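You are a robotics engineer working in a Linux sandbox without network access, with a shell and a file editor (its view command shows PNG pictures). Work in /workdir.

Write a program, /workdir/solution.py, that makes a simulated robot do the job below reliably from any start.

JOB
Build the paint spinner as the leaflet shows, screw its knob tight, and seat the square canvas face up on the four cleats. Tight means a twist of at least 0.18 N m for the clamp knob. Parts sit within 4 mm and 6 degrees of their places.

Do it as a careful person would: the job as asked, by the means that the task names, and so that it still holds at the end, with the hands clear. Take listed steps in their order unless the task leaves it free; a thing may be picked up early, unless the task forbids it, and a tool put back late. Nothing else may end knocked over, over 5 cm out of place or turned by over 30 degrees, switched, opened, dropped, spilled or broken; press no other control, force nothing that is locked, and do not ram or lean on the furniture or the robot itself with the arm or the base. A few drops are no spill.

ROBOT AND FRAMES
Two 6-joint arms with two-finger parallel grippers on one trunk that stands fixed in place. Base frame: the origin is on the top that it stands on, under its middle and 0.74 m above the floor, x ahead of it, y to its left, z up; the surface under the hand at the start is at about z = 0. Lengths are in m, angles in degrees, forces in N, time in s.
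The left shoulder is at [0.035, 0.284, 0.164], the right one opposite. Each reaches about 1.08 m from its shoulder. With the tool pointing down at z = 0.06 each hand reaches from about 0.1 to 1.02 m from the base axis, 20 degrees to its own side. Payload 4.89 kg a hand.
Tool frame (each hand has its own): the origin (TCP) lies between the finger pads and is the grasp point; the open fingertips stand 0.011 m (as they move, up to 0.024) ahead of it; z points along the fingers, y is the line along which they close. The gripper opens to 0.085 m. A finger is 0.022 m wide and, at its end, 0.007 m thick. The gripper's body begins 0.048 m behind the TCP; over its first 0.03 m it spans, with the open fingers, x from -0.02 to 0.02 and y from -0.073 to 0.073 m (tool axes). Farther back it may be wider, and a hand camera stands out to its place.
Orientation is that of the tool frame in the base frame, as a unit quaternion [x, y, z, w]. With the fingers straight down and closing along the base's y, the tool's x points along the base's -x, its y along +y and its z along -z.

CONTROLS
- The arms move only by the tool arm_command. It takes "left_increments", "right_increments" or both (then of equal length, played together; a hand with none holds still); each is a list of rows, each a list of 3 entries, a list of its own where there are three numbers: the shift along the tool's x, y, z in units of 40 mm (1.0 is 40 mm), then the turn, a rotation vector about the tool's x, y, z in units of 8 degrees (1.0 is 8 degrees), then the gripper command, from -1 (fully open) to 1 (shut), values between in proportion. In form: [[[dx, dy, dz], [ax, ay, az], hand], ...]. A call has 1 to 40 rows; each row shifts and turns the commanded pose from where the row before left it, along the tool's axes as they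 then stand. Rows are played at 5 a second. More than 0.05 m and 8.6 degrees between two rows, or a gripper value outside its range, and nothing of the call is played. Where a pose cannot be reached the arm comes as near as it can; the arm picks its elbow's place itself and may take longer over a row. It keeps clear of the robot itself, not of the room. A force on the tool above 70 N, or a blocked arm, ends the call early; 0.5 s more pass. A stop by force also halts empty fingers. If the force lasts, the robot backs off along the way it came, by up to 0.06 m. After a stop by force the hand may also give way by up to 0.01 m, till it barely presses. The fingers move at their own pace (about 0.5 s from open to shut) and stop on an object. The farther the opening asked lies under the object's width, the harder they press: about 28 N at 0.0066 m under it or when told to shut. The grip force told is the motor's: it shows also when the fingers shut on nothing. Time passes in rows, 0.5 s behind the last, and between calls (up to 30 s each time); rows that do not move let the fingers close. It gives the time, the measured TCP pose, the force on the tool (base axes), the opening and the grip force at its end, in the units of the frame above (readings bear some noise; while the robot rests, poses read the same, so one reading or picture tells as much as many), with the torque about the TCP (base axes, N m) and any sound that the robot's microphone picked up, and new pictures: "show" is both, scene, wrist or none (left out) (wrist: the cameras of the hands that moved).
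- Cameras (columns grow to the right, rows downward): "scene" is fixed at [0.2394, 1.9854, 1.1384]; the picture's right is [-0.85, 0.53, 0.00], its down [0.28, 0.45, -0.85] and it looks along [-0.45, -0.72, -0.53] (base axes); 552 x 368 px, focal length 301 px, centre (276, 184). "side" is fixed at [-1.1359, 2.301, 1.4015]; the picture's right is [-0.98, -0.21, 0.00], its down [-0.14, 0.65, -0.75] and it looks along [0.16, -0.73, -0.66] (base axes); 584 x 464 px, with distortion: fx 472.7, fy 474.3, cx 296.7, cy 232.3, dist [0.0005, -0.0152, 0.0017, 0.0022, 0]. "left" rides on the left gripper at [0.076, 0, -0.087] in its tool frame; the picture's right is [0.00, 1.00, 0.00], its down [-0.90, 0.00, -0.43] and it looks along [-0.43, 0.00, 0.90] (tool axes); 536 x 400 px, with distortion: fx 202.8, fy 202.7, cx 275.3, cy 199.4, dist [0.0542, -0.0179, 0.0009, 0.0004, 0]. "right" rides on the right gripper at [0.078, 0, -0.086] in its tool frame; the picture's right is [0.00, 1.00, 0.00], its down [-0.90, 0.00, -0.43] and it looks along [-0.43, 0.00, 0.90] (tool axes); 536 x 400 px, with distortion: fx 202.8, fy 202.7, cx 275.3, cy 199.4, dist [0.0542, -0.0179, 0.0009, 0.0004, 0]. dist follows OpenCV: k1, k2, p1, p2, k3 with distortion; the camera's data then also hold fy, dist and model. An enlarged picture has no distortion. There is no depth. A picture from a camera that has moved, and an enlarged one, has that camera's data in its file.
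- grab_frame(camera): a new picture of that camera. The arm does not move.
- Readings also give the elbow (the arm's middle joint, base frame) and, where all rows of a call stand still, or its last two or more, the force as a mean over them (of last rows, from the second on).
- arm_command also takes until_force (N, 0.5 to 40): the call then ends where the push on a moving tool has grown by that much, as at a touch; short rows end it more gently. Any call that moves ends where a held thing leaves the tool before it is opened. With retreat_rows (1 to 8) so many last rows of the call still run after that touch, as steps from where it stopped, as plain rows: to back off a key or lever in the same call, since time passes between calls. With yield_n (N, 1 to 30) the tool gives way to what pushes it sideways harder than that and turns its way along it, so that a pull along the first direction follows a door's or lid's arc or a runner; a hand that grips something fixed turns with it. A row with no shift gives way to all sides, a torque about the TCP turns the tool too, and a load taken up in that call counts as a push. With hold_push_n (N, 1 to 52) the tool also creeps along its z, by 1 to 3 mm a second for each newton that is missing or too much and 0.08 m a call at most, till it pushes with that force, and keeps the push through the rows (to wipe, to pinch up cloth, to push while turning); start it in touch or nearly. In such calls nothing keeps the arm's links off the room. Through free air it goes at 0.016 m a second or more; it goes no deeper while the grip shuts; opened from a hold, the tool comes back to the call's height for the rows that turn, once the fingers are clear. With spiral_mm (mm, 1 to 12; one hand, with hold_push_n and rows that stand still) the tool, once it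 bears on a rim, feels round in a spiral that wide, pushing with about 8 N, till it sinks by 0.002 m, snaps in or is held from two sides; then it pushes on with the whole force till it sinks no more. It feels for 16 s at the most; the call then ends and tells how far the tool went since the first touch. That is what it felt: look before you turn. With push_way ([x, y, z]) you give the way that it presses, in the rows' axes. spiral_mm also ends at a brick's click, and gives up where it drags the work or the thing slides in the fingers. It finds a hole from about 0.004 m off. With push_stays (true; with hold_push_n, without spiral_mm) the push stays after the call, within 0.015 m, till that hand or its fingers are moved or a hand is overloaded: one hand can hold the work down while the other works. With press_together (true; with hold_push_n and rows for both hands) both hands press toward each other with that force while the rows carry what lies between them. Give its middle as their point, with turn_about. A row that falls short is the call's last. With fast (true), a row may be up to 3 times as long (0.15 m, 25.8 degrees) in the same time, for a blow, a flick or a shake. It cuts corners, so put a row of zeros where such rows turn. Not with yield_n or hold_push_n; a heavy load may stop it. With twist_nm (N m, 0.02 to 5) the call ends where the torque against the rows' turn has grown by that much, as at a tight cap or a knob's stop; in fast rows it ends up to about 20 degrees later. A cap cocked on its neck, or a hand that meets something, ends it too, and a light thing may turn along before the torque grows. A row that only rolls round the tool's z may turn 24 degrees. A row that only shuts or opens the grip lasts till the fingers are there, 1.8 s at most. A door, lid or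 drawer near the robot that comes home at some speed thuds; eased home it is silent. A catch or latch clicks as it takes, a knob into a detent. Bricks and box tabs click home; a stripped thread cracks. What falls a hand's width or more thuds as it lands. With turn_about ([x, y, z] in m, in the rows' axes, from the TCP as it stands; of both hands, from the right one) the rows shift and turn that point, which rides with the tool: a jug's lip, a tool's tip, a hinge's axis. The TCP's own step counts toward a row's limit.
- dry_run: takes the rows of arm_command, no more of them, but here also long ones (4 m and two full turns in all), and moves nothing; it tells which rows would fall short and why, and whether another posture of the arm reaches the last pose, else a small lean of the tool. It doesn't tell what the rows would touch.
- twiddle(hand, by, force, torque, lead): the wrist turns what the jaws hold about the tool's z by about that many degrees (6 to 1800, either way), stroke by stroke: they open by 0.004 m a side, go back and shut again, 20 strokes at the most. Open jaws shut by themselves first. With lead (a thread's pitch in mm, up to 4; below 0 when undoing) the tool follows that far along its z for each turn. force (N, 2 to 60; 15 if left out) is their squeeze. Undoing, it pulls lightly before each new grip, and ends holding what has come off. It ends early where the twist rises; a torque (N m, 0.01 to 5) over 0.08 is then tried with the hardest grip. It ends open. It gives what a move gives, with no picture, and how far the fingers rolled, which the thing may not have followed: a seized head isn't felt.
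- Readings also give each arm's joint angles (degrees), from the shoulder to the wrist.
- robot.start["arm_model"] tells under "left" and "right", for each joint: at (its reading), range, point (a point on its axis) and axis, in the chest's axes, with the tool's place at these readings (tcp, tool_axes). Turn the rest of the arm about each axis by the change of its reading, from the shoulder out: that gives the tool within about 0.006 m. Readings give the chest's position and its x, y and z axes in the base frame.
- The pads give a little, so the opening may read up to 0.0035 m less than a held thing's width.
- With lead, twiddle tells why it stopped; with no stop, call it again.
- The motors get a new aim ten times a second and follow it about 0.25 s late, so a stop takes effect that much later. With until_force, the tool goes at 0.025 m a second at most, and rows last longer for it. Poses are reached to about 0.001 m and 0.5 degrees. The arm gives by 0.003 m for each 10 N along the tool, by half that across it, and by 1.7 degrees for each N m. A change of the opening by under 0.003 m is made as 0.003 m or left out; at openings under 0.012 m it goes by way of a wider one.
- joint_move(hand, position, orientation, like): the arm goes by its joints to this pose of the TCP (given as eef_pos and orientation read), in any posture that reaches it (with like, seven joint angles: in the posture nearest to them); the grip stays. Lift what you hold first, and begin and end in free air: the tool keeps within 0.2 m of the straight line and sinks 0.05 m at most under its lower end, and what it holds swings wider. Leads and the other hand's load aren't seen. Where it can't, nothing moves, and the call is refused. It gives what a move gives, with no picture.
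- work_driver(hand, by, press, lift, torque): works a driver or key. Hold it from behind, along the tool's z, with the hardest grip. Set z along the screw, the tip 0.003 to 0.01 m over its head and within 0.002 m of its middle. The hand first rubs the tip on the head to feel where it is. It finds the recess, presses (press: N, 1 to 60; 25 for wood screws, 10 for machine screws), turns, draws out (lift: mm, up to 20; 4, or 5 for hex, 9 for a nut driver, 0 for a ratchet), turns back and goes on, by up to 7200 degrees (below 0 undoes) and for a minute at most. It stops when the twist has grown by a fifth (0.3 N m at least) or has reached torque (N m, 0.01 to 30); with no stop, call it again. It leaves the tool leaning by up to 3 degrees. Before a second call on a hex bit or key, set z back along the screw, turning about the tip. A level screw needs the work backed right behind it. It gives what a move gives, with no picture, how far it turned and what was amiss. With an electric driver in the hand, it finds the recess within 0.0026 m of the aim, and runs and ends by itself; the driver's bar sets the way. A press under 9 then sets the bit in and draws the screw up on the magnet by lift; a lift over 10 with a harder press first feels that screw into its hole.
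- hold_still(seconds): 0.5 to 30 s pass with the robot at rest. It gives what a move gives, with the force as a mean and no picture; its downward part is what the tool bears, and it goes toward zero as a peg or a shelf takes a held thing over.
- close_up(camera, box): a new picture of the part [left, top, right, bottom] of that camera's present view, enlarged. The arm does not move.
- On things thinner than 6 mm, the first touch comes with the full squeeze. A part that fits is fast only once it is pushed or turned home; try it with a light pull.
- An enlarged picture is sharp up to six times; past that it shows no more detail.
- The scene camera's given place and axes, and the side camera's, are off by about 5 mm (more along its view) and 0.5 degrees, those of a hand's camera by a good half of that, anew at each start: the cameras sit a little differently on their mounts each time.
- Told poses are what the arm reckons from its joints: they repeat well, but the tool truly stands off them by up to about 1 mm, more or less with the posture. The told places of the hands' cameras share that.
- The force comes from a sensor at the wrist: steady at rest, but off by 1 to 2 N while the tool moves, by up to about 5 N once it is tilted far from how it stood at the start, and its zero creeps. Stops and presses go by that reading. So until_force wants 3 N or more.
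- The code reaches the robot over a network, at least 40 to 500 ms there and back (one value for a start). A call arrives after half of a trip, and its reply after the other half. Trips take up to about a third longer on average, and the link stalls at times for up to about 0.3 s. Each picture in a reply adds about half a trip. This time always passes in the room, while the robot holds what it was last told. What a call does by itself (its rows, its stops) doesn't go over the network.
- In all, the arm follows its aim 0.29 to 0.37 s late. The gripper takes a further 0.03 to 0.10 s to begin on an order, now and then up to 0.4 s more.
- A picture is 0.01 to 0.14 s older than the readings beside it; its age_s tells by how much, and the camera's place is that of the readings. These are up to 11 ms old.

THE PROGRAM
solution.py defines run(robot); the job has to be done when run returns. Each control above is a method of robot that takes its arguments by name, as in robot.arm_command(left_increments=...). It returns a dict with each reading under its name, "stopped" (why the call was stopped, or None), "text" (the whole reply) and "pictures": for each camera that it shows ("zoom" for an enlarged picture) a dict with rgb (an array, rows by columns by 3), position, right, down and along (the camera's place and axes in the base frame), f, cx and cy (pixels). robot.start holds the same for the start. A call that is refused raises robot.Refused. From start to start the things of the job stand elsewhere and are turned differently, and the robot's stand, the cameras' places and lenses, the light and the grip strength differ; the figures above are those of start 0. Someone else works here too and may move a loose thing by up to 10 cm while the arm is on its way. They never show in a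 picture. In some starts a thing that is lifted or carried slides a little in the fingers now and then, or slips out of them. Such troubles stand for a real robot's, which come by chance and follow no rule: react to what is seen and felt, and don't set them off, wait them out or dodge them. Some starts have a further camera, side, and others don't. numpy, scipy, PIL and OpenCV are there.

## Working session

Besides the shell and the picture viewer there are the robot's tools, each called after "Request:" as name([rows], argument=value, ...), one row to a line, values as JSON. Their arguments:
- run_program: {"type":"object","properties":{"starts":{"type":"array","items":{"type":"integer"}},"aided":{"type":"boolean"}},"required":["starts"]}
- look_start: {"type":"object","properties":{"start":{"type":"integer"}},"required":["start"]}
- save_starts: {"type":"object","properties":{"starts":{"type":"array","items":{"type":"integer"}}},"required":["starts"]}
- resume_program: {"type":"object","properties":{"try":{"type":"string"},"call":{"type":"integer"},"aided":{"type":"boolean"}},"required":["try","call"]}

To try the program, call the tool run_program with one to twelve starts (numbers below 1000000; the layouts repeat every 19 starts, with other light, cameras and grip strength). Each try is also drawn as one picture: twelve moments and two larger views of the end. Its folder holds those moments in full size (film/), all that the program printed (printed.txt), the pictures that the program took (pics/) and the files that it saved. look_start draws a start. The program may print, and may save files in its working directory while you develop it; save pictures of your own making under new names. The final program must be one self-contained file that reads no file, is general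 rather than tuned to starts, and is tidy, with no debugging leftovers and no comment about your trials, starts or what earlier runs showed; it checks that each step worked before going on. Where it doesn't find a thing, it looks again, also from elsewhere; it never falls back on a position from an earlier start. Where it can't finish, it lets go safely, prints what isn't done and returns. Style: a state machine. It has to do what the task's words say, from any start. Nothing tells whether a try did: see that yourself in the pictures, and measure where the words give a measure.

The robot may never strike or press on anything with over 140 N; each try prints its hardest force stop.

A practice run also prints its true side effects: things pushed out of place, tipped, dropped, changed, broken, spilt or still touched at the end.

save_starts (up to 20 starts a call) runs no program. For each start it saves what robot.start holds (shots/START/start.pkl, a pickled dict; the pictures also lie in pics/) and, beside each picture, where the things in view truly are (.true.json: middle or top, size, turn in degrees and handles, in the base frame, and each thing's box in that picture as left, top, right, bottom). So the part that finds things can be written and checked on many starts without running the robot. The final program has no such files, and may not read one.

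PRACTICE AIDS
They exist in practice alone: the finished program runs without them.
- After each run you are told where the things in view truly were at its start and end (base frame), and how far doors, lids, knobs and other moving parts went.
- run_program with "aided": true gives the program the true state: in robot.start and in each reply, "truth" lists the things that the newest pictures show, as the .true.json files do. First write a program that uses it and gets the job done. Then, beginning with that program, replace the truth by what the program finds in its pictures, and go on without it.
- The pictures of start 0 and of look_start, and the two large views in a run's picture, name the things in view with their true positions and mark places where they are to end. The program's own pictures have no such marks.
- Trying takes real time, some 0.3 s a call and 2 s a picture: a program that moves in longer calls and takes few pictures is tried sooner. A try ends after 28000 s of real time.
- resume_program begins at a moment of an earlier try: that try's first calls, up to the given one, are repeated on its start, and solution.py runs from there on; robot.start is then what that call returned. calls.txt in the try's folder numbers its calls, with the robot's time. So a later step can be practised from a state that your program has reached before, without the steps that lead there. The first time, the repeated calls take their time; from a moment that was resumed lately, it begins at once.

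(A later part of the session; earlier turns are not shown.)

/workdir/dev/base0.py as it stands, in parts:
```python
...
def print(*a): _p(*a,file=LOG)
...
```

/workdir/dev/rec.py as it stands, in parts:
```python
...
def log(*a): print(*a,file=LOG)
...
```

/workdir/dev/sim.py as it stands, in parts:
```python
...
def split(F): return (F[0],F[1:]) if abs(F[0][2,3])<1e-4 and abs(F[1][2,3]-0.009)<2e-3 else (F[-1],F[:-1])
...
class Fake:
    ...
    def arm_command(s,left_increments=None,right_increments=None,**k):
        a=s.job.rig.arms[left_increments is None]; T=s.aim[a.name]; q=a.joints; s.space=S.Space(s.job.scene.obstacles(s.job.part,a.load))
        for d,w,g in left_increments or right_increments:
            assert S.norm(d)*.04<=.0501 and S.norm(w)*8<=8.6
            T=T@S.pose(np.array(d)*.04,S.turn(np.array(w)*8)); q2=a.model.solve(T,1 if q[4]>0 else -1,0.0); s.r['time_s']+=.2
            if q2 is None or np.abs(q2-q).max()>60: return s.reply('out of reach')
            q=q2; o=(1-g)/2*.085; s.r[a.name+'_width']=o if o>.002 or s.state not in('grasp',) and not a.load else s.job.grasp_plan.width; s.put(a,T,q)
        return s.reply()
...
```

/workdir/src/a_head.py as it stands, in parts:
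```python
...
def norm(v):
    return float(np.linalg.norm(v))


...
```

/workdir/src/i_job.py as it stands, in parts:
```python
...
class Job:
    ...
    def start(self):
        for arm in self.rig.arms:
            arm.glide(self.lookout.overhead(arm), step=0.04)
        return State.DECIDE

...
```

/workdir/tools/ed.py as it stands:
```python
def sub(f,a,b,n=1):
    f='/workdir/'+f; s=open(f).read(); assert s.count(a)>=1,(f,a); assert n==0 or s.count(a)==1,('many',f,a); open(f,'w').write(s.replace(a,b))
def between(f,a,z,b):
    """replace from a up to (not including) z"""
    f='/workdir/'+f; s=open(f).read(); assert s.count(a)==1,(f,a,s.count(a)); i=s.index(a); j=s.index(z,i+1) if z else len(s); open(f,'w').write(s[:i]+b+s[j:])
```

```bash
cd /workdir; grep -n "TROUBLE" runs/054_start35/log.txt | head -5; python3 - <<'E'
L=open('/workdir/runs/054_start35/log.txt').read().split('\n')
i=[k for k,l in enumerate(L) if 'moved or turned' in l][0]
print('\n'.join(l[:170] for l in L[i-28:i+30]))
E
```

```text
43:TROUBLE approach the lower arm is not where it was
49:TROUBLE approach the lower arm is not where it was
242:TROUBLE check the spinner has moved or turned
299:TROUBLE insert the cleat has turned in the fingers
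325:TROUBLE survey the cleat was not found
    plan right  cost 2.5+1.7 lean 29/29 w 27 [ -3.  21. 108.  99.  88.   4.] [41. 25. 90. 88. 76. 25.]
APPROACH cleat #317 t817 cpu39
    inspect v92 sh 0.97 True cleat [ 481.4 -295.    33. ] t0 y0 | err [ 0.4 -0.  -0. ] t0 y21.0 
GRASP cleat #321 t830 cpu39
  #323 arm_com right {'until_force': 5} [0.489, -0.2957, 0.0574] F [-0.1, -0.3, -0.2] w 0.0453  
  #325 arm_com right {'until_force': 12} [0.4889, -0.2957, 0.1061] F [-0.1, -0.3, -0.9] w 0.0265  
CARRY cleat #325 t842 cpu39
    gauge v93 sh 0.95  cleat [ 481.2 -294.9   79.9] t0 y0 | err [ 0.2  0.1 -1.1] t0 y21.0 d [-0.7  0.   1.6] r [ 0.1 -0.2  0. ] w 26.5
INSERT cleat #327 t848 cpu39
    locate v94 sh 0.74  hub [325.1  -8.7  72.7] t0 y6 | err [ 0.1  0.3 -0.3] t0 y-85.0 
    gauge v95 sh 0.95  cleat [320.   58.9 133.7] t0 y20 | err [-0.  -0.1 -1.3] t0 y41.0 d [ 0.3 -0.3 -0.5] r [-0.1 -0.  -0. ] w 26.5
    hole v96 sh 0.00 [318.5  60.   78. ] moved [0. 0.] out [-0.1  1. ]
      feel [326.6  63.3 139.9] [ 0.2  -0.03 -0.98]
      feel [326.4  63.5 138.7] [ 0.12  0.14 -0.83]
      feel [326.5  63.5 137.5] [ 0.18  0.01 -0.78]
      feel [326.4  63.4 136.7] [-0.04 -0.23 -0.88]
      feel [326.5  63.4 135.5] [ 0.   -0.42 -0.88]
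      feel [326.7  63.3 134.6] [ 0.21 -0.57 -0.39]
      feel [326.8  63.4 133.6] [ 0.03 -0.68 -0.37]
      feel [326.7  63.3 132.8] [ 0.12 -0.72  0.02]
      feel [326.7  63.1 131.5] [-0.09 -0.69  0.08]
      feel [326.8  63.1 130.7] [ 0.   -0.63  0.07]
      feel [326.8  62.8 129.6] [ 0.33 -1.06 -0.45]
      feel [326.4  63.  127.9] [ 0.15 -1.32 -0.2 ]
      feel [326.8  62.8 127. ] [ 0.14 -0.92 -0.23]
  #347 arm_com right {} [0.326, 0.0637, 0.1269] F [-0.1, -0.1, -0.4] w 0.0363  ['heard: thud, thud, thud, thud']
CHECK cleat #348 t884 cpu40
    locate v97 sh 0.56 EXC hub [325.   -8.9  72.7] t0 y85 | err [ 0.   0.1 -0.3] t0 y-95.0 
TROUBLE check the spinner has moved or turned
RECOVER cleat #349 t884 cpu42
AUDIT cleat #349 t884 cpu42
    locate v98 sh 0.50  hub [325.4  -8.7  72.7] t0 y86 | err [ 0.4  0.3 -0.3] t0 y-95.0 
    is_seated v99 sh 0.08 False cleat None 
    is_seated v100 sh 0.06 False cleat None 
    is_seated v101 sh 0.10 False cleat None 
    is_seated v102 sh 0.07 False cleat None 
SURVEY cleat #356 t896 cpu44
     [('cleat', ([415, 48, 20], 80)), ('cleat', ([99, 98, 11], 80)), ('cleat', None), ('cleat', None), ('canvas', ([441, -235, 85], 90))]
AUDIT cleat #400 t982 cpu47
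    locate v121 sh 0.69  hub [325.3  -9.2  72.7] t0 y85 | err [ 0.3 -0.2 -0.3] t0 y-95.0 
    is_seated v122 sh 0.07 False cleat None 
    is_seated v123 sh 0.12 False cleat None 
    is_seated v124 sh 0.10 False cleat None 
    is_seated v125 sh 0.04 False cleat None 
PLAN cleat #406 t987 cpu47
    plan left  cost 2.6+3.3 lean 30/50 w 27 [ 20.  26. 106. 108.  71.  37.] [ 66.  22. 124. 177. 132.  49.]
APPROACH cleat #406 t987 cpu48
    inspect v126 sh 0.72 True cleat [413.6  48.7  20. ] t78 y25 | err [-0.4  0.7 -1. ] t80 y99.0 
GRASP cleat #409 t996 cpu48
  #412 arm_com left {'until_force': 5} [0.4321, 0.0557, 0.0368] F [-0.3, 0.2, 1.1] w 0.0453  
  #414 arm_com left {'until_force': 12} [0.4319, 0.0556, 0.0868] F [-0.6, 0.6, 0.5] w 0.0269  
CARRY cleat #414 t1008 cpu48
    gauge v127 sh 0.79  cleat [413.5  48.7  70.4] t82 y26 | err [-0.5  0.7 -0.6] t80 y100.0 d [ 0.   0.1 -0.4] r [-0.1  3.4  0.1] w 26.9
INSERT cleat #417 t1018 cpu49
    locate v128 sh 0.75  hub [326.1  -9.   72.7] t0 y85 | err [ 1.1  0.  -0.3] t0 y-95.0 
    gauge v129 sh 0.80  cleat [321.5 -78.4 134. ] t0 y-5 | err [1.5 0.6 0. ] t1 y35.0 d [-0.6  0.5  0.9] r [-0.1  0.2  0.1] w 26.9
    hole v130 sh 0.86 [321.2 -78.5  78. ] moved [ 1.4 -0.8] out [-0.09 -1.  ]
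      feel [306.5 -78.7 135.7] [ 1.1   1.   -0.71]
```

```bash
cd /workdir && python3 dev/raw.py 54_35:94 54_35:95 54_35:96 54_35:97 2x520 2>&1 | tail -3; cat dev/raw.py | head -20; grep -n "hole" runs/054_start*/log.txt | awk '{print $5}' | sort | uniq -c | head -8; sed -n 175,212p runs/054_start35/log.txt | cut -c1-150
```

```text
"""python3 dev/raw.py 41_10:7,8,under 4x400 -> /tmp/m.png (plain views)"""
import sys; sys.path.insert(0,'/workdir/dev')
from show import *
ims=[]; cols,w=4,400
for a in sys.argv[1:]:
    if ':' not in a: cols,w=map(int,a.split('x')); continue
    run,sel=a.split(':'); sel=sel.split(',')
    ims+=[label(cv2.imdecode(r['pic']['rgb'],1)[...,::-1].copy(),'%s v%d'%(run,r['i'])) for r in load_views(rundir(run)) if str(r['i']) in sel or r['tag'] in sel]
cv2.imwrite('/tmp/m.png',mont(ims,cols,w))
      4 0.00
      2 0.68
      2 0.70
      2 0.73
      2 0.74
      2 0.75
      2 0.76
      2 0.77
      feel [393.6   0.5 132.4] [-0.51  0.79  0.  ]
      feel [393.6   0.4 131.6] [-0.55  0.68 -0.04]
      feel [393.5   0.2 130.3] [-0.53  0.67  0.08]
      feel [393.5   0.2 130.3] [-0.56  0.71  0.1 ]
      feel [393.6   0.3 129.6] [-0.54  0.53  0.05]
      feel [393.7   0.4 128.5] [-0.52  0.74 -0.11]
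CHECK cleat #283 t753 cpu34
    locate v83 sh 0.69  hub [326.5  -8.9  72.7] t0 y5 | err [ 1.5  0.1 -0.3] t0 y-86.0 
    is_seated v84 sh 0.86 True cleat [395.   -3.9 100. ] t1 y5 | err [ 1.   0.1 -0. ] t0 y-116.0 
PLAN cleat #285 t753 cpu34
    plan left  cost 2.6+1.8 lean 30/29 w 27 [ 60.  38.  92. 143. 117.  63.] [ 35.  -3. 139. 152.  65. -55.]
APPROACH cleat #285 t753 cpu36
    inspect v85 sh 0.87 True cleat [ 402.7 -203.3   33. ] t0 y0 | err [ 0.7  0.7 -0. ] t0 y96.0 
GRASP cleat #288 t763 cpu36
  #292 arm_com left {'until_force': 5} [0.3953, -0.2048, 0.0586] F [0.3, 0.3, 0.3] w 0.0453  
  #294 arm_com left {'until_force': 12} [0.3951, -0.2045, 0.1074] F [0.3, 0.3, -1.0] w 0.0269  
CARRY cleat #294 t777 cpu36
    gauge v86 sh 0.83  cleat [ 402.8 -203.2   81.6] t0 y0 | err [ 0.8  0.8 -0.4] t0 y96.0 d [-0.1 -0.2  0.1] r [-0.2 -0.   0.1] w 26.9
INSERT cleat #296 t783 cpu37
    locate v87 sh 0.65  hub [326.3  -8.9  72.7] t0 y5 | err [ 1.3  0.1 -0.3] t0 y-86.0 
    gauge v88 sh 0.77  cleat [257.6 -15.  134.2] t0 y-100 | err [1.6 0.  0.2] t0 y-4.0 d [ 0.8  0.5 -0.2] r [ 0.  -0.2 -0. ] w 26.9
    hole v89 sh 0.84 [257.4 -14.5  78. ] moved [-0.1  0.2] out [-1.   -0.08]
      feel [255.9  -8.4 140.2] [-0.54  1.24  0.1 ]
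      feel [256.   -8.3 139. ] [-0.62  1.14  0.19]
      feel [255.8  -8.5 137.9] [-0.63  1.13  0.27]
      feel [256.   -8.3 136.9] [-0.74  1.02  0.18]
      feel [255.8  -8.3 135.9] [-0.68  1.01  0.21]
      feel [255.8  -8.3 134.8] [-0.7   0.98 -0.08]
      feel [255.9  -8.6 133.8] [-0.6   1.14  0.48]
      feel [256.2  -8.3 132.8] [-0.6   1.11  0.13]
      feel [256.1  -8.3 131.9] [-0.66  0.96  0.12]
      feel [256.1  -8.4 130.9] [-0.47  1.01  0.22]
      feel [256.   -8.4 129.8] [-0.54  0.99  0.01]
      feel [256.   -8.6 128.6] [-0.64  0.92  0.05]
      feel [255.9  -8.3 127.7] [-0.61  0.95  0.02]
CHECK cleat #315 t817 cpu37
    locate v90 sh 0.65  hub [325.5  -9.2  72.7] t0 y5 | err [ 0.5 -0.2 -0.3] t0 y-85.0 
    is_seated v91 sh 0.89 True cleat [256.4 -15.1  99.8] t0 y-175 | err [ 0.4 -0.1 -0.2] t0 y-4.0 
```

View /tmp/m.png

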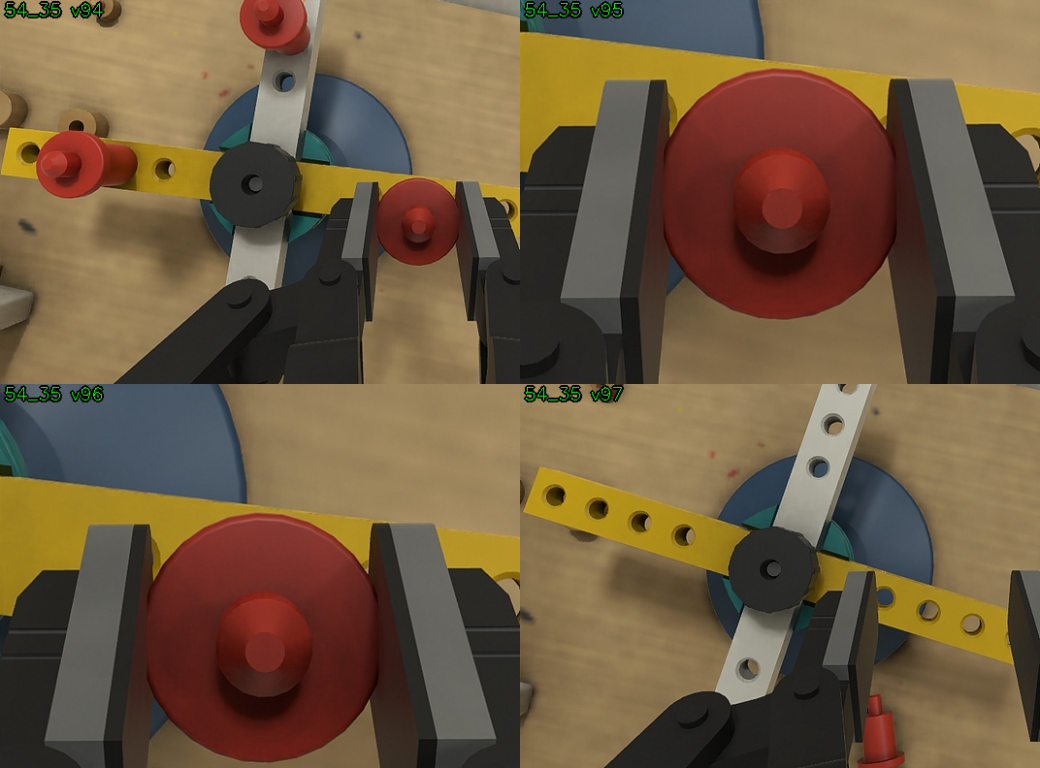

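```bash
cd /workdir && cat > dev/loads.py <<'E'
import sys,glob,re,numpy as np
np.set_printoptions(precision=2,suppress=True,linewidth=200)
rows=[]
for d in sorted(sum([glob.glob('runs/%s_start*'%r) for r in sys.argv[1:]],[])):
    cur=None
    for l in open(d+'/log.txt'):
        if l.startswith('INSERT cleat'): cur=dict(d=d[5:]+l.split()[2],F=[],sh=None,out=None)
        elif cur is not None and ' hole ' in l:
            cur['sh']=float(l.split()[3]); cur['out']=np.array(re.findall(r'out \[(.*?)\]',l)[0].split(),float)
        elif cur is not None and 'feel' in l:
            a=re.findall(r'\[(.*?)\]',l); cur['F'].append(np.array(a[1].split(),float))
        elif cur is not None and l[0].isupper():
            if len(cur['F'])>5:
                F=np.array(cur['F']); dF=F[-2:].mean(0)-F[2:5].mean(0); o=cur['out']
                rows.append((cur['d'],l.split()[0],cur['sh'],dF[:2]@o,dF[:2]@[-o[1],o[0]],dF[2],(F[:,2]-F[2:5,2].mean()).max()))
            cur=None
A=np.array([r[3:] for r in rows]); print(len(rows),'mean',A.mean(0),'sd',A.std(0))
for r in sorted(rows,key=lambda r:-np.linalg.norm(r[3:6]))[:10]+[r for r in rows if r[2]<0.4]: print(r[:3],np.array(r[3:]))
E
python3 dev/loads.py 036 042 054
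```

```text
123 mean [-0.02  0.03  0.04  0.4 ] sd [0.32 0.26 0.35 0.29]
('036_start3#264', 'TROUBLE', 0.82) [ 1.2  -0.18  1.16  1.73]
('042_start26#299', 'CHECK', 0.8) [ 0.96  0.51 -0.99  0.14]
('054_start39#193', 'CHECK', 0.79) [-0.72 -0.2   1.26  1.31]
('054_start35#327', 'CHECK', 0.0) [-0.92 -0.01  0.63  0.93]
('054_start39#289', 'CHECK', 0.93) [ 0.24 -0.55  0.81  1.01]
('042_start23#204', 'CHECK', 0.77) [-0.74  0.04 -0.54  0.23]
('036_start3#312', 'CHECK', 0.1) [0.19 0.77 0.44 0.63]
('054_start38#289', 'CHECK', 0.74) [-0.69 -0.27  0.5   0.53]
('042_start20#216', 'CHECK', 0.78) [ 0.05 -0.61  0.64  1.02]
('054_start37#234', 'CHECK', 0.0) [-0.76  0.32  0.2   0.56]
('036_start3#312', 'CHECK', 0.1) [0.19 0.77 0.44 0.63]
('042_start19#332', 'CHECK', 0.0) [-0.18  0.06 -0.12  0.1 ]
('042_start30#502', 'CHECK', 0.0) [ 0.34 -0.11 -0.06  0.14]
('054_start32#287', 'CHECK', 0.0) [-0.12  0.47  0.08  0.46]
('054_start33#346', 'CHECK', 0.0) [ 0.02  0.22 -0.09  0.2 ]
('054_start35#327', 'CHECK', 0.0) [-0.92 -0.01  0.63  0.93]
('054_start37#234', 'CHECK', 0.0) [-0.76  0.32  0.2   0.56]
```

```bash
cd /workdir && cat > solution.py <<'E'
import time
def run(robot):
    def T():
        r = robot.grab_frame(camera='right')
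        print([(t['name'][-6:],[round(x*1e3) for x in t['centre']],t['tilt']) for t in r['truth'] if any(w in t['name'] for w in ('cleat','arm','hub','knob'))])
    T()
    r = robot.arm_command(right_increments=[[[0,0,0],[0,0,0],1-2*0.0365/0.085]])
    print(r['time_s'], r['right_eef_pos'], r['right_width'], r['right_contact_force'], [x for x in r['text'].split('\n') if not x.startswith(('left','right','chest','time_s'))])
    T()
E
```

```text
(no output)
```

Request:
resume_program(try="054_start35", call=346, aided=true)

```text
start 35: the program ran to its end; ended at 883 s after 3 calls; force stops 0; side effects: sp cleat3 on the floor; sp cleat0 is still touched; picture: runs/055_start35/film.png
truly, at the start (base frame, m): spinner foot middle [0.325, -0.009, 0.037], turned 101.0 degrees; spinner hub middle [0.213, 0.374, 0.039], turned -114.0 degrees; lower arm middle [0.345, 0.28, 0.015], turned -90.0 degrees; upper arm middle [0.439, 0.299, 0.015], turned -63.0 degrees; brass washer middle [0.245, -0.165, 0.019], turned -90.0 degrees; canvas cleat middle [0.402, -0.204, 0.033], turned 96.0 degrees; canvas cleat middle [0.481, -0.295, 0.033], turned 21.0 degrees; canvas cleat middle [0.388, -0.308, 0.033], turned -63.0 degrees; square canvas middle [0.44, -0.235, 0.085], turned -90.0 degrees; clamp knob middle [0.083, -0.09, 0.008], turned -152.0 degrees; spinner leaflet middle [0.637, 0.017, 0.133], turned -90.0 degrees; spinner board middle [0.355, 0.015, 0.017], turned -90.0 degrees
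truly, at the end (base frame, m): spinner foot middle [0.325, -0.009, 0.037], turned 101.0 degrees; spinner hub middle [0.325, -0.009, 0.073], turned -78.0 degrees; lower arm middle [0.325, -0.009, 0.081], turned 12.0 degrees; upper arm middle [0.326, -0.01, 0.081], turned -77.0 degrees; canvas cleat middle [0.063, 0.014, 0.012], turned -117.0 degrees; canvas cleat middle [0.31, 0.058, 0.1], turned 58.0 degrees; canvas cleat middle [0.532, -0.124, 0.013], turned 84.0 degrees; square canvas middle [0.44, -0.235, 0.085], turned -90.0 degrees; clamp knob middle [0.325, -0.009, 0.099], turned 88.0 degrees; spinner board middle [0.355, 0.015, 0.017], turned -90.0 degrees; spinner leaflet middle [0.638, 0.017, 0.133], turned -90.0 degrees
[('er hub', [325, -8, 73], 1), ('er arm', [325, -8, 81], 1), ('er arm', [325, -9, 81], 1), (' cleat', [255, -14, 100], 1), (' cleat', [319, 61, 102], 0), (' cleat', [393, -3, 101], 1), (' cleat', [331, -77, 102], 1), ('p knob', [325, -7, 99], 1)]
882.4 [0.3261, 0.0636, 0.127] 0.0363 [0.1, -0.2, -0.7] ['heard: thud, thud']
[('er hub', [325, -9, 73], 0), ('er arm', [325, -9, 81], 0), ('er arm', [326, -10, 81], 0), (' cleat', [63, 15, 12], 80), (' cleat', [310, 58, 100], 0), (' cleat', [532, -124, 13], 75), ('p knob', [325, -9, 99], 0)]
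```

```bash
cd /workdir; cat > dev/x_head.py <<'E'
import time, numpy as np
from scipy.spatial.transform import Rotation
Z=[0,0,0]
class X:
    def __init__(s,robot,hand='right'):
        s.r,s.h=robot,hand; s.R=Rotation.from_quat(robot.start[hand+'_orientation']).as_matrix(); s.g=1
    def T(s,words=('cleat','knob')):
        r=s.r.grab_frame(camera=s.h); L=[([round(x*1e3) for x in t['centre']],t['tilt']) for t in r['truth'] if any(w in t['name'] for w in words)]
        return str(L).replace(' ','')
    def go(s,d,n=4,truth=True):
        r=s.r.arm_command(**{s.h+'_increments':[[(s.R.T@np.array(d)*1e-3/0.04).tolist(),Z,s.g]]+[[Z,Z,s.g]]*n})
        print(d,(np.array(r[s.h+'_eef_pos'])*1e3).round(1),r.get(s.h+'_mean force'),[x for x in r['text'].split('\n') if 'heard' in x] or '',s.T() if truth else '')
    def open(s,w):
        s.g=1-2*w/85; s.go(Z,0)
E
cat dev/x_head.py > solution.py; cat >> solution.py <<'E'
def run(robot):
    x=X(robot)
    for d in (0,1,1,1): x.go([0,0,d])
    x.open(36.5)
E
```

```text
(no output)
```

Request:
resume_program(try="054_start35", call=346, aided=true)

```text
start 35: the program ran to its end; ended at 892 s after 10 calls; force stops 0; side effects: none; picture: runs/056_start35/film.png
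truly, at the start (base frame, m): spinner foot middle [0.325, -0.009, 0.037], turned 101.0 degrees; spinner hub middle [0.213, 0.374, 0.039], turned -114.0 degrees; lower arm middle [0.345, 0.28, 0.015], turned -90.0 degrees; upper arm middle [0.439, 0.299, 0.015], turned -63.0 degrees; brass washer middle [0.245, -0.165, 0.019], turned -90.0 degrees; canvas cleat middle [0.402, -0.204, 0.033], turned 96.0 degrees; canvas cleat middle [0.481, -0.295, 0.033], turned 21.0 degrees; canvas cleat middle [0.388, -0.308, 0.033], turned -63.0 degrees; square canvas middle [0.44, -0.235, 0.085], turned -90.0 degrees; clamp knob middle [0.083, -0.09, 0.008], turned -152.0 degrees; spinner leaflet middle [0.637, 0.017, 0.133], turned -90.0 degrees; spinner board middle [0.355, 0.015, 0.017], turned -90.0 degrees
truly, at the end (base frame, m): spinner foot middle [0.325, -0.009, 0.037], turned 101.0 degrees; spinner hub middle [0.325, -0.008, 0.073], turned -85.0 degrees; lower arm middle [0.325, -0.009, 0.081], turned 5.0 degrees; upper arm middle [0.325, -0.009, 0.081], turned -84.0 degrees; canvas cleat middle [0.256, -0.015, 0.1], turned -4.0 degrees; canvas cleat middle [0.318, 0.06, 0.1], turned 41.0 degrees; canvas cleat middle [0.332, -0.078, 0.1], turned 105.0 degrees; square canvas middle [0.44, -0.235, 0.085], turned -90.0 degrees; clamp knob middle [0.325, -0.008, 0.099], turned 81.0 degrees; spinner board middle [0.355, 0.015, 0.017], turned -90.0 degrees; spinner leaflet middle [0.637, 0.017, 0.133], turned -90.0 degrees
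[0, 0, 0] [326.8  62.8 127. ] [0.13, -1.07, -0.16]  [([255,-14,100],1),([319,61,102],0),([331,-77,102],1),([325,-8,99],1)]
[0, 0, 1] [326.2  63.  127.7] [0.35, -3.23, -0.97]  [([256,-14,100],1),([319,61,103],0),([332,-77,101],1),([325,-8,99],1)]
[0, 0, 1] [325.8  62.7 128.5] [0.56, -3.2, -1.72]  [([256,-15,100],0),([318,61,104],0),([332,-78,100],0),([325,-8,99],0)]
[0, 0, 1] [326.3  62.5 129.6] [0.36, -3.13, -1.88]  [([256,-15,100],0),([318,61,105],0),([332,-78,100],0),([325,-8,99],0)]
[0, 0, 0] [326.3  63.  129.8] [-0.09, -0.37, -0.9]  [([256,-15,100],0),([318,60,100],0),([332,-78,100],0),([325,-8,99],0)]
```

```bash
cd /workdir && cat dev/x_head.py > solution.py; cat >> solution.py <<'E'
def run(robot):
    x=X(robot)
    def go(d,n=4):
        r=robot.arm_command(right_increments=[[(x.R.T@np.array(d)*1e-3/0.04).tolist(),Z,x.g]]+[[Z,Z,x.g]]*n); return np.array(r['right_eef_pos'])*1e3
    rng=np.random.default_rng(1)
    for k in range(6):
        x.g=0.37; go(np.r_[rng.normal(0,10,2),0]); p0=go(Z); o=[]
        for j in range(7): o.append(go([0,0,-1])-p0)
        x.g=0.14; o.append(go(Z,0)-p0); o.append(go(Z)-p0); o.append(go([0,0,1])-p0); o.append(go([0,0,1])-p0)
        print(' '.join('%.1f,%.1f,%.1f'%tuple(p) for p in o))
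E
```

```text
(no output)
```

Request:
run_program(starts=[35], aided=true)

```text
start 35: the program ran to its end; ended at 153 s after 78 calls; force stops 0; side effects: none; picture: runs/057_start35/film.png
truly, at the start (base frame, m): spinner foot middle [0.325, -0.009, 0.037], turned 101.0 degrees; spinner hub middle [0.213, 0.374, 0.039], turned -114.0 degrees; lower arm middle [0.345, 0.28, 0.015], turned -90.0 degrees; upper arm middle [0.439, 0.299, 0.015], turned -63.0 degrees; brass washer middle [0.245, -0.165, 0.019], turned -90.0 degrees; canvas cleat middle [0.402, -0.204, 0.033], turned 96.0 degrees; canvas cleat middle [0.481, -0.295, 0.033], turned 21.0 degrees; canvas cleat middle [0.388, -0.308, 0.033], turned -63.0 degrees; square canvas middle [0.44, -0.235, 0.085], turned -90.0 degrees; clamp knob middle [0.083, -0.09, 0.008], turned -152.0 degrees; spinner leaflet middle [0.637, 0.017, 0.133], turned -90.0 degrees; spinner board middle [0.355, 0.015, 0.017], turned -90.0 degrees
truly, at the end (base frame, m): spinner foot middle [0.325, -0.009, 0.037], turned 101.0 degrees; spinner hub middle [0.213, 0.374, 0.039], turned -114.0 degrees; lower arm middle [0.345, 0.28, 0.015], turned -90.0 degrees; upper arm middle [0.439, 0.299, 0.015], turned -63.0 degrees; brass washer middle [0.245, -0.165, 0.019], turned -90.0 degrees; canvas cleat middle [0.402, -0.204, 0.033], turned 96.0 degrees; canvas cleat middle [0.481, -0.295, 0.033], turned 21.0 degrees; canvas cleat middle [0.388, -0.308, 0.033], turned -63.0 degrees; square canvas middle [0.44, -0.235, 0.085], turned -90.0 degrees; spinner leaflet middle [0.637, 0.017, 0.133], turned -90.0 degrees; spinner board middle [0.355, 0.015, 0.017], turned -90.0 degrees
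0.0,0.1,-1.2 -0.1,0.1,-2.2 -0.1,0.0,-3.1 -0.2,0.1,-4.2 -0.1,0.1,-5.1 -0.2,0.0,-6.1 0.0,0.0,-7.3 0.0,0.0,-7.3 0.0,0.0,-7.3 -0.1,0.0,-6.4 0.0,-0.2,-5.4
0.1,-0.1,-0.9 0.1,-0.1,-2.0 0.1,-0.1,-2.0 0.3,-0.1,-3.6 0.2,0.0,-4.6 0.1,-0.1,-5.6 0.1,-0.1,-6.8 0.1,-0.1,-6.8 0.1,-0.1,-6.8 -0.1,0.1,-5.8 0.0,-0.1,-4.9
0.0,-0.4,-1.1 0.2,-0.1,-2.0 0.2,-0.1,-3.1 0.1,-0.3,-4.1 0.3,-0.2,-5.1 0.1,-0.2,-6.2 0.2,0.1,-7.3 0.2,0.1,-7.3 0.2,0.1,-7.3 0.2,-0.2,-6.3 0.1,-0.1,-5.3
-0.2,0.2,-1.0 -0.1,0.0,-2.1 -0.2,0.1,-3.0 -0.2,0.1,-4.2 0.0,-0.2,-5.1 -0.1,0.0,-6.1 0.0,0.0,-7.2 0.0,0.0,-7.2 0.0,0.0,-7.2 0.1,-0.1,-6.4 -0.1,-0.2,-5.3
0.0,-0.1,-1.2 0.1,0.0,-1.8 -0.1,-0.1,-3.1 0.2,0.0,-4.1 0.2,-0.2,-5.1 0.1,-0.2,-6.1 0.2,0.0,-7.1 0.2,0.0,-7.1 0.2,0.0,-7.1 -0.1,-0.2,-6.2 0.1,-0.2,-5.2
-0.1,-0.1,-0.9 0.2,0.0,-2.0 0.1,0.1,-3.2 0.1,0.3,-4.1 0.1,0.1,-5.1 0.0,0.0,-6.2 0.0,0.0,-7.2 0.0,0.0,-7.2 0.0,0.0,-7.2 -0.2,0.0,-6.3 0.0,-0.1,-5.3
```

```bash
cd /workdir; cat > dev/x_cycle.py <<'E'
def run(robot):
    x=X(robot); pos=np.zeros(3); np.set_printoptions(precision=1,suppress=True)
    def go(*ds,n=4):
        rows=[[(x.R.T@np.array(d,float)*1e-3/0.04).tolist(),Z,x.g] for d in ds]; pos[:]+=np.sum(ds,0)
        r=robot.arm_command(right_increments=rows+[[Z,Z,x.g]]*n); x.p=np.array(r['right_eef_pos'])*1e3; x.heard='heard' in r['text']
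        return np.array(r.get('right_mean force',r['right_contact_force']))
    def state():
        r=robot.grab_frame(camera='right'); C=[t for t in r['truth'] if 'cleat' in t['name']]; a=[t for t in r['truth'] if t['name']=='upper arm'][0]
        return all(t['centre'][2]>0.095 and t['tilt']<6 for t in C), a['tilt'], a['yaw'], [round(t['centre'][2]*1e3) for t in C]
    free=np.array([0,0,-0.9]); go([0,0,-1]); rng=np.random.default_rng(SEED); t0=time.time()
    for k in range(ROUNDS):
        a=go(Z); o=[k,x.p,a-free,state()[1:4:2]]
        if UNBIND or k==0:
            b=go([0,0,1],[0,0,1]); o+=[b-a]
            if np.linalg.norm(b-a)>0.8:
                for _ in range(2):
                    w=(b-free)*(1,1,0); b=go(w/np.abs(w).max()); o+=['>',b-free]
                    if np.linalg.norm((b-free)[:2])<1: break
            o+=[state()[1:4:2]]
        x.g=1-2*36.5/85; go(Z,n=0); h=x.heard; s=state(); print(*o,'|',s[0],s[2],'THUD'*h)
        if not s[0] or h or time.time()-t0>LIMIT: break
        free=go(np.array([0,-1.3,-2])-pos); x.g=1; go(Z,n=0)
        d=rng.uniform(*OUT); go(*[[0,0,1]]*4,*[[rng.uniform(-.3,.3),d/2,0]]*2,*[[0,0,-1]]*3,n=0)
E
(cat dev/x_head.py; echo "UNBIND,ROUNDS,SEED,LIMIT,OUT=False,12,0,900,(1,2)"; cat dev/x_cycle.py) > solution.py
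```

```text
(no output)
```

Request:
resume_program(try="054_start35", call=346, aided=true)

```text
start 35: the program ran to its end; ended at 900 s after 14 calls; force stops 0; side effects: none; picture: runs/058_start35/film.png
truly, at the start (base frame, m): spinner foot middle [0.325, -0.009, 0.037], turned 101.0 degrees; spinner hub middle [0.213, 0.374, 0.039], turned -114.0 degrees; lower arm middle [0.345, 0.28, 0.015], turned -90.0 degrees; upper arm middle [0.439, 0.299, 0.015], turned -63.0 degrees; brass washer middle [0.245, -0.165, 0.019], turned -90.0 degrees; canvas cleat middle [0.402, -0.204, 0.033], turned 96.0 degrees; canvas cleat middle [0.481, -0.295, 0.033], turned 21.0 degrees; canvas cleat middle [0.388, -0.308, 0.033], turned -63.0 degrees; square canvas middle [0.44, -0.235, 0.085], turned -90.0 degrees; clamp knob middle [0.083, -0.09, 0.008], turned -152.0 degrees; spinner leaflet middle [0.637, 0.017, 0.133], turned -90.0 degrees; spinner board middle [0.355, 0.015, 0.017], turned -90.0 degrees
truly, at the end (base frame, m): spinner foot middle [0.325, -0.009, 0.037], turned 101.0 degrees; spinner hub middle [0.325, -0.008, 0.073], turned -71.0 degrees; lower arm middle [0.325, -0.009, 0.081], turned 19.0 degrees; upper arm middle [0.325, -0.009, 0.081], turned -70.0 degrees; canvas cleat middle [0.317, -0.135, 0.021], turned -113.0 degrees; canvas cleat middle [0.012, 0.195, 0.012], turned -94.0 degrees; canvas cleat middle [0.361, -0.1, 0.098], turned 31.0 degrees; square canvas middle [0.44, -0.235, 0.085], turned -90.0 degrees; clamp knob middle [0.325, -0.008, 0.099], turned 95.0 degrees; spinner board middle [0.355, 0.015, 0.017], turned -90.0 degrees; spinner leaflet middle [0.637, 0.017, 0.133], turned -90.0 degrees
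0 [326.1  63.2 126. ] [ 0.3 -2.5  0.5] (2, [100, 101, 103]) [ 0.1  0.1 -0.8] (0, [100, 103, 100]) | True -84.0 
1 [325.6  63.2 126.4] [ 0.2 -2.4  0.3] (1, [100, 101, 102]) | False -70.0
```

```bash
cd /workdir && PYTHONPATH=tools python3 - <<'E'
from ed import *
between('dev/x_cycle.py','            if np.linalg.norm(b-a)>0.8:','            o+=[state()[1:4:2]]','''            for _ in range(GIVE):
                w=(b-free)*(1,1,0)
                if np.linalg.norm(w)<1.3: break
                b=go(w/np.abs(w).max()); o+=['>',b-free]
''')
E
(cat dev/x_head.py; echo "UNBIND,GIVE,ROUNDS,SEED,LIMIT,OUT=True,2,16,0,1200,(0.3,2.2)"; cat dev/x_cycle.py) > solution.py
```

```text
(no output)
```

Request:
resume_program(try="054_start35", call=346, aided=true)

```text
start 35: the program ran to its end; ended at 981 s after 67 calls; force stops 0; side effects: none; picture: runs/059_start35/film.png
truly, at the start (base frame, m): spinner foot middle [0.325, -0.009, 0.037], turned 101.0 degrees; spinner hub middle [0.213, 0.374, 0.039], turned -114.0 degrees; lower arm middle [0.345, 0.28, 0.015], turned -90.0 degrees; upper arm middle [0.439, 0.299, 0.015], turned -63.0 degrees; brass washer middle [0.245, -0.165, 0.019], turned -90.0 degrees; canvas cleat middle [0.402, -0.204, 0.033], turned 96.0 degrees; canvas cleat middle [0.481, -0.295, 0.033], turned 21.0 degrees; canvas cleat middle [0.388, -0.308, 0.033], turned -63.0 degrees; square canvas middle [0.44, -0.235, 0.085], turned -90.0 degrees; clamp knob middle [0.083, -0.09, 0.008], turned -152.0 degrees; spinner leaflet middle [0.637, 0.017, 0.133], turned -90.0 degrees; spinner board middle [0.355, 0.015, 0.017], turned -90.0 degrees
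truly, at the end (base frame, m): spinner foot middle [0.325, -0.008, 0.037], turned 101.0 degrees; spinner hub middle [0.325, -0.008, 0.073], turned -85.0 degrees; lower arm middle [0.325, -0.008, 0.081], turned 5.0 degrees; upper arm middle [0.325, -0.009, 0.081], turned -84.0 degrees; canvas cleat middle [0.168, -0.738, 0.005], turned 50.0 degrees; canvas cleat middle [0.317, 0.06, 0.1], turned 40.0 degrees; canvas cleat middle [0.281, -0.318, 0.021], turned 136.0 degrees; square canvas middle [0.44, -0.235, 0.085], turned -90.0 degrees; clamp knob middle [0.325, -0.008, 0.099], turned 81.0 degrees; spinner board middle [0.355, 0.015, 0.017], turned -90.0 degrees; spinner leaflet middle [0.637, 0.017, 0.133], turned -90.0 degrees
0 [326.1  63.2 126. ] [ 0.3 -2.5  0.5] (2, [100, 101, 103]) [ 0.1  0.1 -0.8] > [ 0.4 -0.9  0. ] (0, [100, 103, 100]) | True -84.0 
1 [325.7  63.2 126.4] [ 0.5 -2.6 -0.3] (2, [100, 102, 103]) [-0.1  0.2 -0.7] > [ 0.2 -0.9 -0.4] (0, [100, 103, 100]) | True -84.0 
2 [326.   62.4 126.6] [-0.4 -0.2 -0.1] (0, [100, 101, 100]) [ 0.2  0.1 -0.4] (0, [100, 103, 100]) | True -84.0 
3 [326.7  63.3 126.5] [ 0.  -2.7  0.4] (2, [100, 101, 103]) [ 0.1  0.1 -0.7] > [-0.1 -1.2  0.2] (0, [100, 103, 100]) | True -84.0 
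4 [326.2  63.2 126.6] [-0.2 -2.8 -0.1] (0, [100, 101, 101]) [ 0.   1.3 -0.7] > [-0.3 -0.3 -0.5] (0, [100, 103, 100]) | True -84.0 
5 [326.9  62.9 127.1] [-0.1 -0.1  0. ] (0, [100, 101, 100]) [ 0.1  0.2 -0.3] (0, [100, 103, 100]) | True -84.0 
6 [325.2  63.5 127.2] [ 0.3 -2.1 -0. ] (2, [5, 102, 21, 21]) [-0.   0.3 -0.4] > [ 0.2 -1.6 -0.2] > [-0.2 -0.1 -0.1] (0, [5, 103, 21, 21]) | False -84.0
```

```bash
cd /workdir; cat > dev/x_wiggle.py <<'E'
def run(robot):
    x=X(robot); np.set_printoptions(precision=1,suppress=True); t0=time.time()
    def go(*ds,n=3):
        rows=[[(x.R.T@np.array(d,float)*1e-3/0.04).tolist(),Z,x.g] for d in ds]
        r=robot.arm_command(right_increments=rows+[[Z,Z,x.g]]*n); x.p=np.array(r['right_eef_pos'])*1e3; x.heard='heard' in r['text']
        return np.array(r.get('right_mean force',r['right_contact_force']))
    for k in range(ROUNDS):
        o=[]
        for j,m in enumerate(MOVES):
            o.append(go(*m))
            if x.heard: print('THUD',k,j,x.p,*o,x.T()); return
        if k%8==0: print(k,x.p,*o,x.T())
        if time.time()-t0>LIMIT: break
    print('end',k,x.T())
E
(cat dev/x_head.py; echo "U,D=[0,0,1],[0,0,-1]; ROUNDS,LIMIT,MOVES=25,600,[[U,U,U],[D,D,D]]"; cat dev/x_wiggle.py) > solution.py
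```

```text
(no output)
```

Request:
resume_program(try="054_start35", call=346, aided=true)

```text
start 35: the program ran to its end; ended at 993 s after 55 calls; force stops 0; side effects: sp cleat1 is still touched; picture: runs/060_start35/film.png
truly, at the start (base frame, m): spinner foot middle [0.325, -0.009, 0.037], turned 101.0 degrees; spinner hub middle [0.213, 0.374, 0.039], turned -114.0 degrees; lower arm middle [0.345, 0.28, 0.015], turned -90.0 degrees; upper arm middle [0.439, 0.299, 0.015], turned -63.0 degrees; brass washer middle [0.245, -0.165, 0.019], turned -90.0 degrees; canvas cleat middle [0.402, -0.204, 0.033], turned 96.0 degrees; canvas cleat middle [0.481, -0.295, 0.033], turned 21.0 degrees; canvas cleat middle [0.388, -0.308, 0.033], turned -63.0 degrees; square canvas middle [0.44, -0.235, 0.085], turned -90.0 degrees; clamp knob middle [0.083, -0.09, 0.008], turned -152.0 degrees; spinner leaflet middle [0.637, 0.017, 0.133], turned -90.0 degrees; spinner board middle [0.355, 0.015, 0.017], turned -90.0 degrees
truly, at the end (base frame, m): spinner foot middle [0.325, -0.008, 0.037], turned 101.0 degrees; spinner hub middle [0.325, -0.008, 0.073], turned -85.0 degrees; lower arm middle [0.325, -0.008, 0.081], turned 5.0 degrees; upper arm middle [0.325, -0.009, 0.081], turned -84.0 degrees; canvas cleat middle [0.256, -0.014, 0.1], turned -4.0 degrees; canvas cleat middle [0.318, 0.061, 0.102], turned 41.0 degrees; canvas cleat middle [0.332, -0.077, 0.1], turned 105.0 degrees; square canvas middle [0.44, -0.235, 0.085], turned -90.0 degrees; clamp knob middle [0.325, -0.008, 0.099], turned 81.0 degrees; spinner board middle [0.355, 0.015, 0.017], turned -90.0 degrees; spinner leaflet middle [0.637, 0.017, 0.133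], turned -90.0 degrees
0 [326.1  62.7 127.2] [ 0.4 -3.8 -2. ] [ 0.2 -1.  -0.4] [([256,-14,100],1),([318,61,102],0),([332,-77,101],1),([325,-8,99],1)]
8 [326.1  62.9 127.4] [ 0.2 -1.1 -1.5] [ 0.  -1.1 -0.7] [([256,-14,100],0),([319,61,103],0),([332,-77,100],0),([325,-8,99],0)]
16 [326.4  62.8 127.3] [ 0.  -0.9 -1.2] [-0.1 -0.  -0.8] [([256,-14,100],0),([318,61,102],0),([332,-77,100],0),([325,-8,99],0)]
24 [326.4  62.8 127.2] [-0.2  0.1 -1. ] [-0.2  0.1 -0.8] [([256,-14,100],0),([318,61,102],0),([332,-77,100],0),([325,-8,99],0)]
end 24 [([256,-14,100],0),([318,61,102],0),([332,-77,100],0),([325,-8,99],0)]
```

```bash
cd /workdir && (cat dev/x_head.py; echo "U,D,O,I=[0,0,1],[0,0,-1],[0,1,0],[0,-1,0]; ROUNDS,LIMIT,MOVES=30,700,[[I,I,U,U],[O,O,D,D]]"; cat dev/x_wiggle.py) > solution.py
```

```text
(no output)
```

Request:
resume_program(try="054_start35", call=346, aided=true)

```text
start 35: the program ran to its end; ended at 1028 s after 65 calls; force stops 0; side effects: sp cleat1 is still touched; picture: runs/061_start35/film.png
truly, at the start (base frame, m): spinner foot middle [0.325, -0.009, 0.037], turned 101.0 degrees; spinner hub middle [0.213, 0.374, 0.039], turned -114.0 degrees; lower arm middle [0.345, 0.28, 0.015], turned -90.0 degrees; upper arm middle [0.439, 0.299, 0.015], turned -63.0 degrees; brass washer middle [0.245, -0.165, 0.019], turned -90.0 degrees; canvas cleat middle [0.402, -0.204, 0.033], turned 96.0 degrees; canvas cleat middle [0.481, -0.295, 0.033], turned 21.0 degrees; canvas cleat middle [0.388, -0.308, 0.033], turned -63.0 degrees; square canvas middle [0.44, -0.235, 0.085], turned -90.0 degrees; clamp knob middle [0.083, -0.09, 0.008], turned -152.0 degrees; spinner leaflet middle [0.637, 0.017, 0.133], turned -90.0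 degrees; spinner board middle [0.355, 0.015, 0.017], turned -90.0 degrees
truly, at the end (base frame, m): spinner foot middle [0.325, -0.008, 0.037], turned 101.0 degrees; spinner hub middle [0.325, -0.008, 0.073], turned -85.0 degrees; lower arm middle [0.325, -0.008, 0.081], turned 5.0 degrees; upper arm middle [0.325, -0.008, 0.081], turned -84.0 degrees; canvas cleat middle [0.256, -0.014, 0.1], turned -4.0 degrees; canvas cleat middle [0.318, 0.061, 0.102], turned 41.0 degrees; canvas cleat middle [0.332, -0.076, 0.101], turned 106.0 degrees; square canvas middle [0.44, -0.235, 0.085], turned -90.0 degrees; clamp knob middle [0.325, -0.007, 0.099], turned 81.0 degrees; spinner board middle [0.355, 0.015, 0.017], turned -90.0 degrees; spinner leaflet middle [0.637, 0.017, 0.133], turned -90.0 degrees
0 [326.1  63.  127.3] [ 0.1 -0.1 -0.7] [ 0.4 -2.8 -0.1] [([256,-14,100],1),([318,61,102],0),([332,-77,102],1),([325,-8,99],1)]
8 [326.7  62.7 127.3] [-0.2  0.7 -1.1] [-0.1 -1.9 -0.4] [([256,-14,100],1),([319,61,102],0),([331,-77,101],1),([325,-8,99],1)]
16 [326.5  62.8 127.1] [-0.1  0.  -1. ] [ 0.1 -0.7 -0.8] [([256,-14,100],0),([319,61,102],0),([331,-77,100],0),([325,-8,99],0)]
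24 [326.4  62.7 127. ] [-0.   0.5 -1.4] [-0.  -0.7 -0.9] [([256,-14,100],0),([319,61,102],0),([332,-77,100],0),([325,-8,99],0)]
end 29 [([256,-14,100],0),([318,61,102],1),([332,-76,101],0),([325,-7,99],0)]
```

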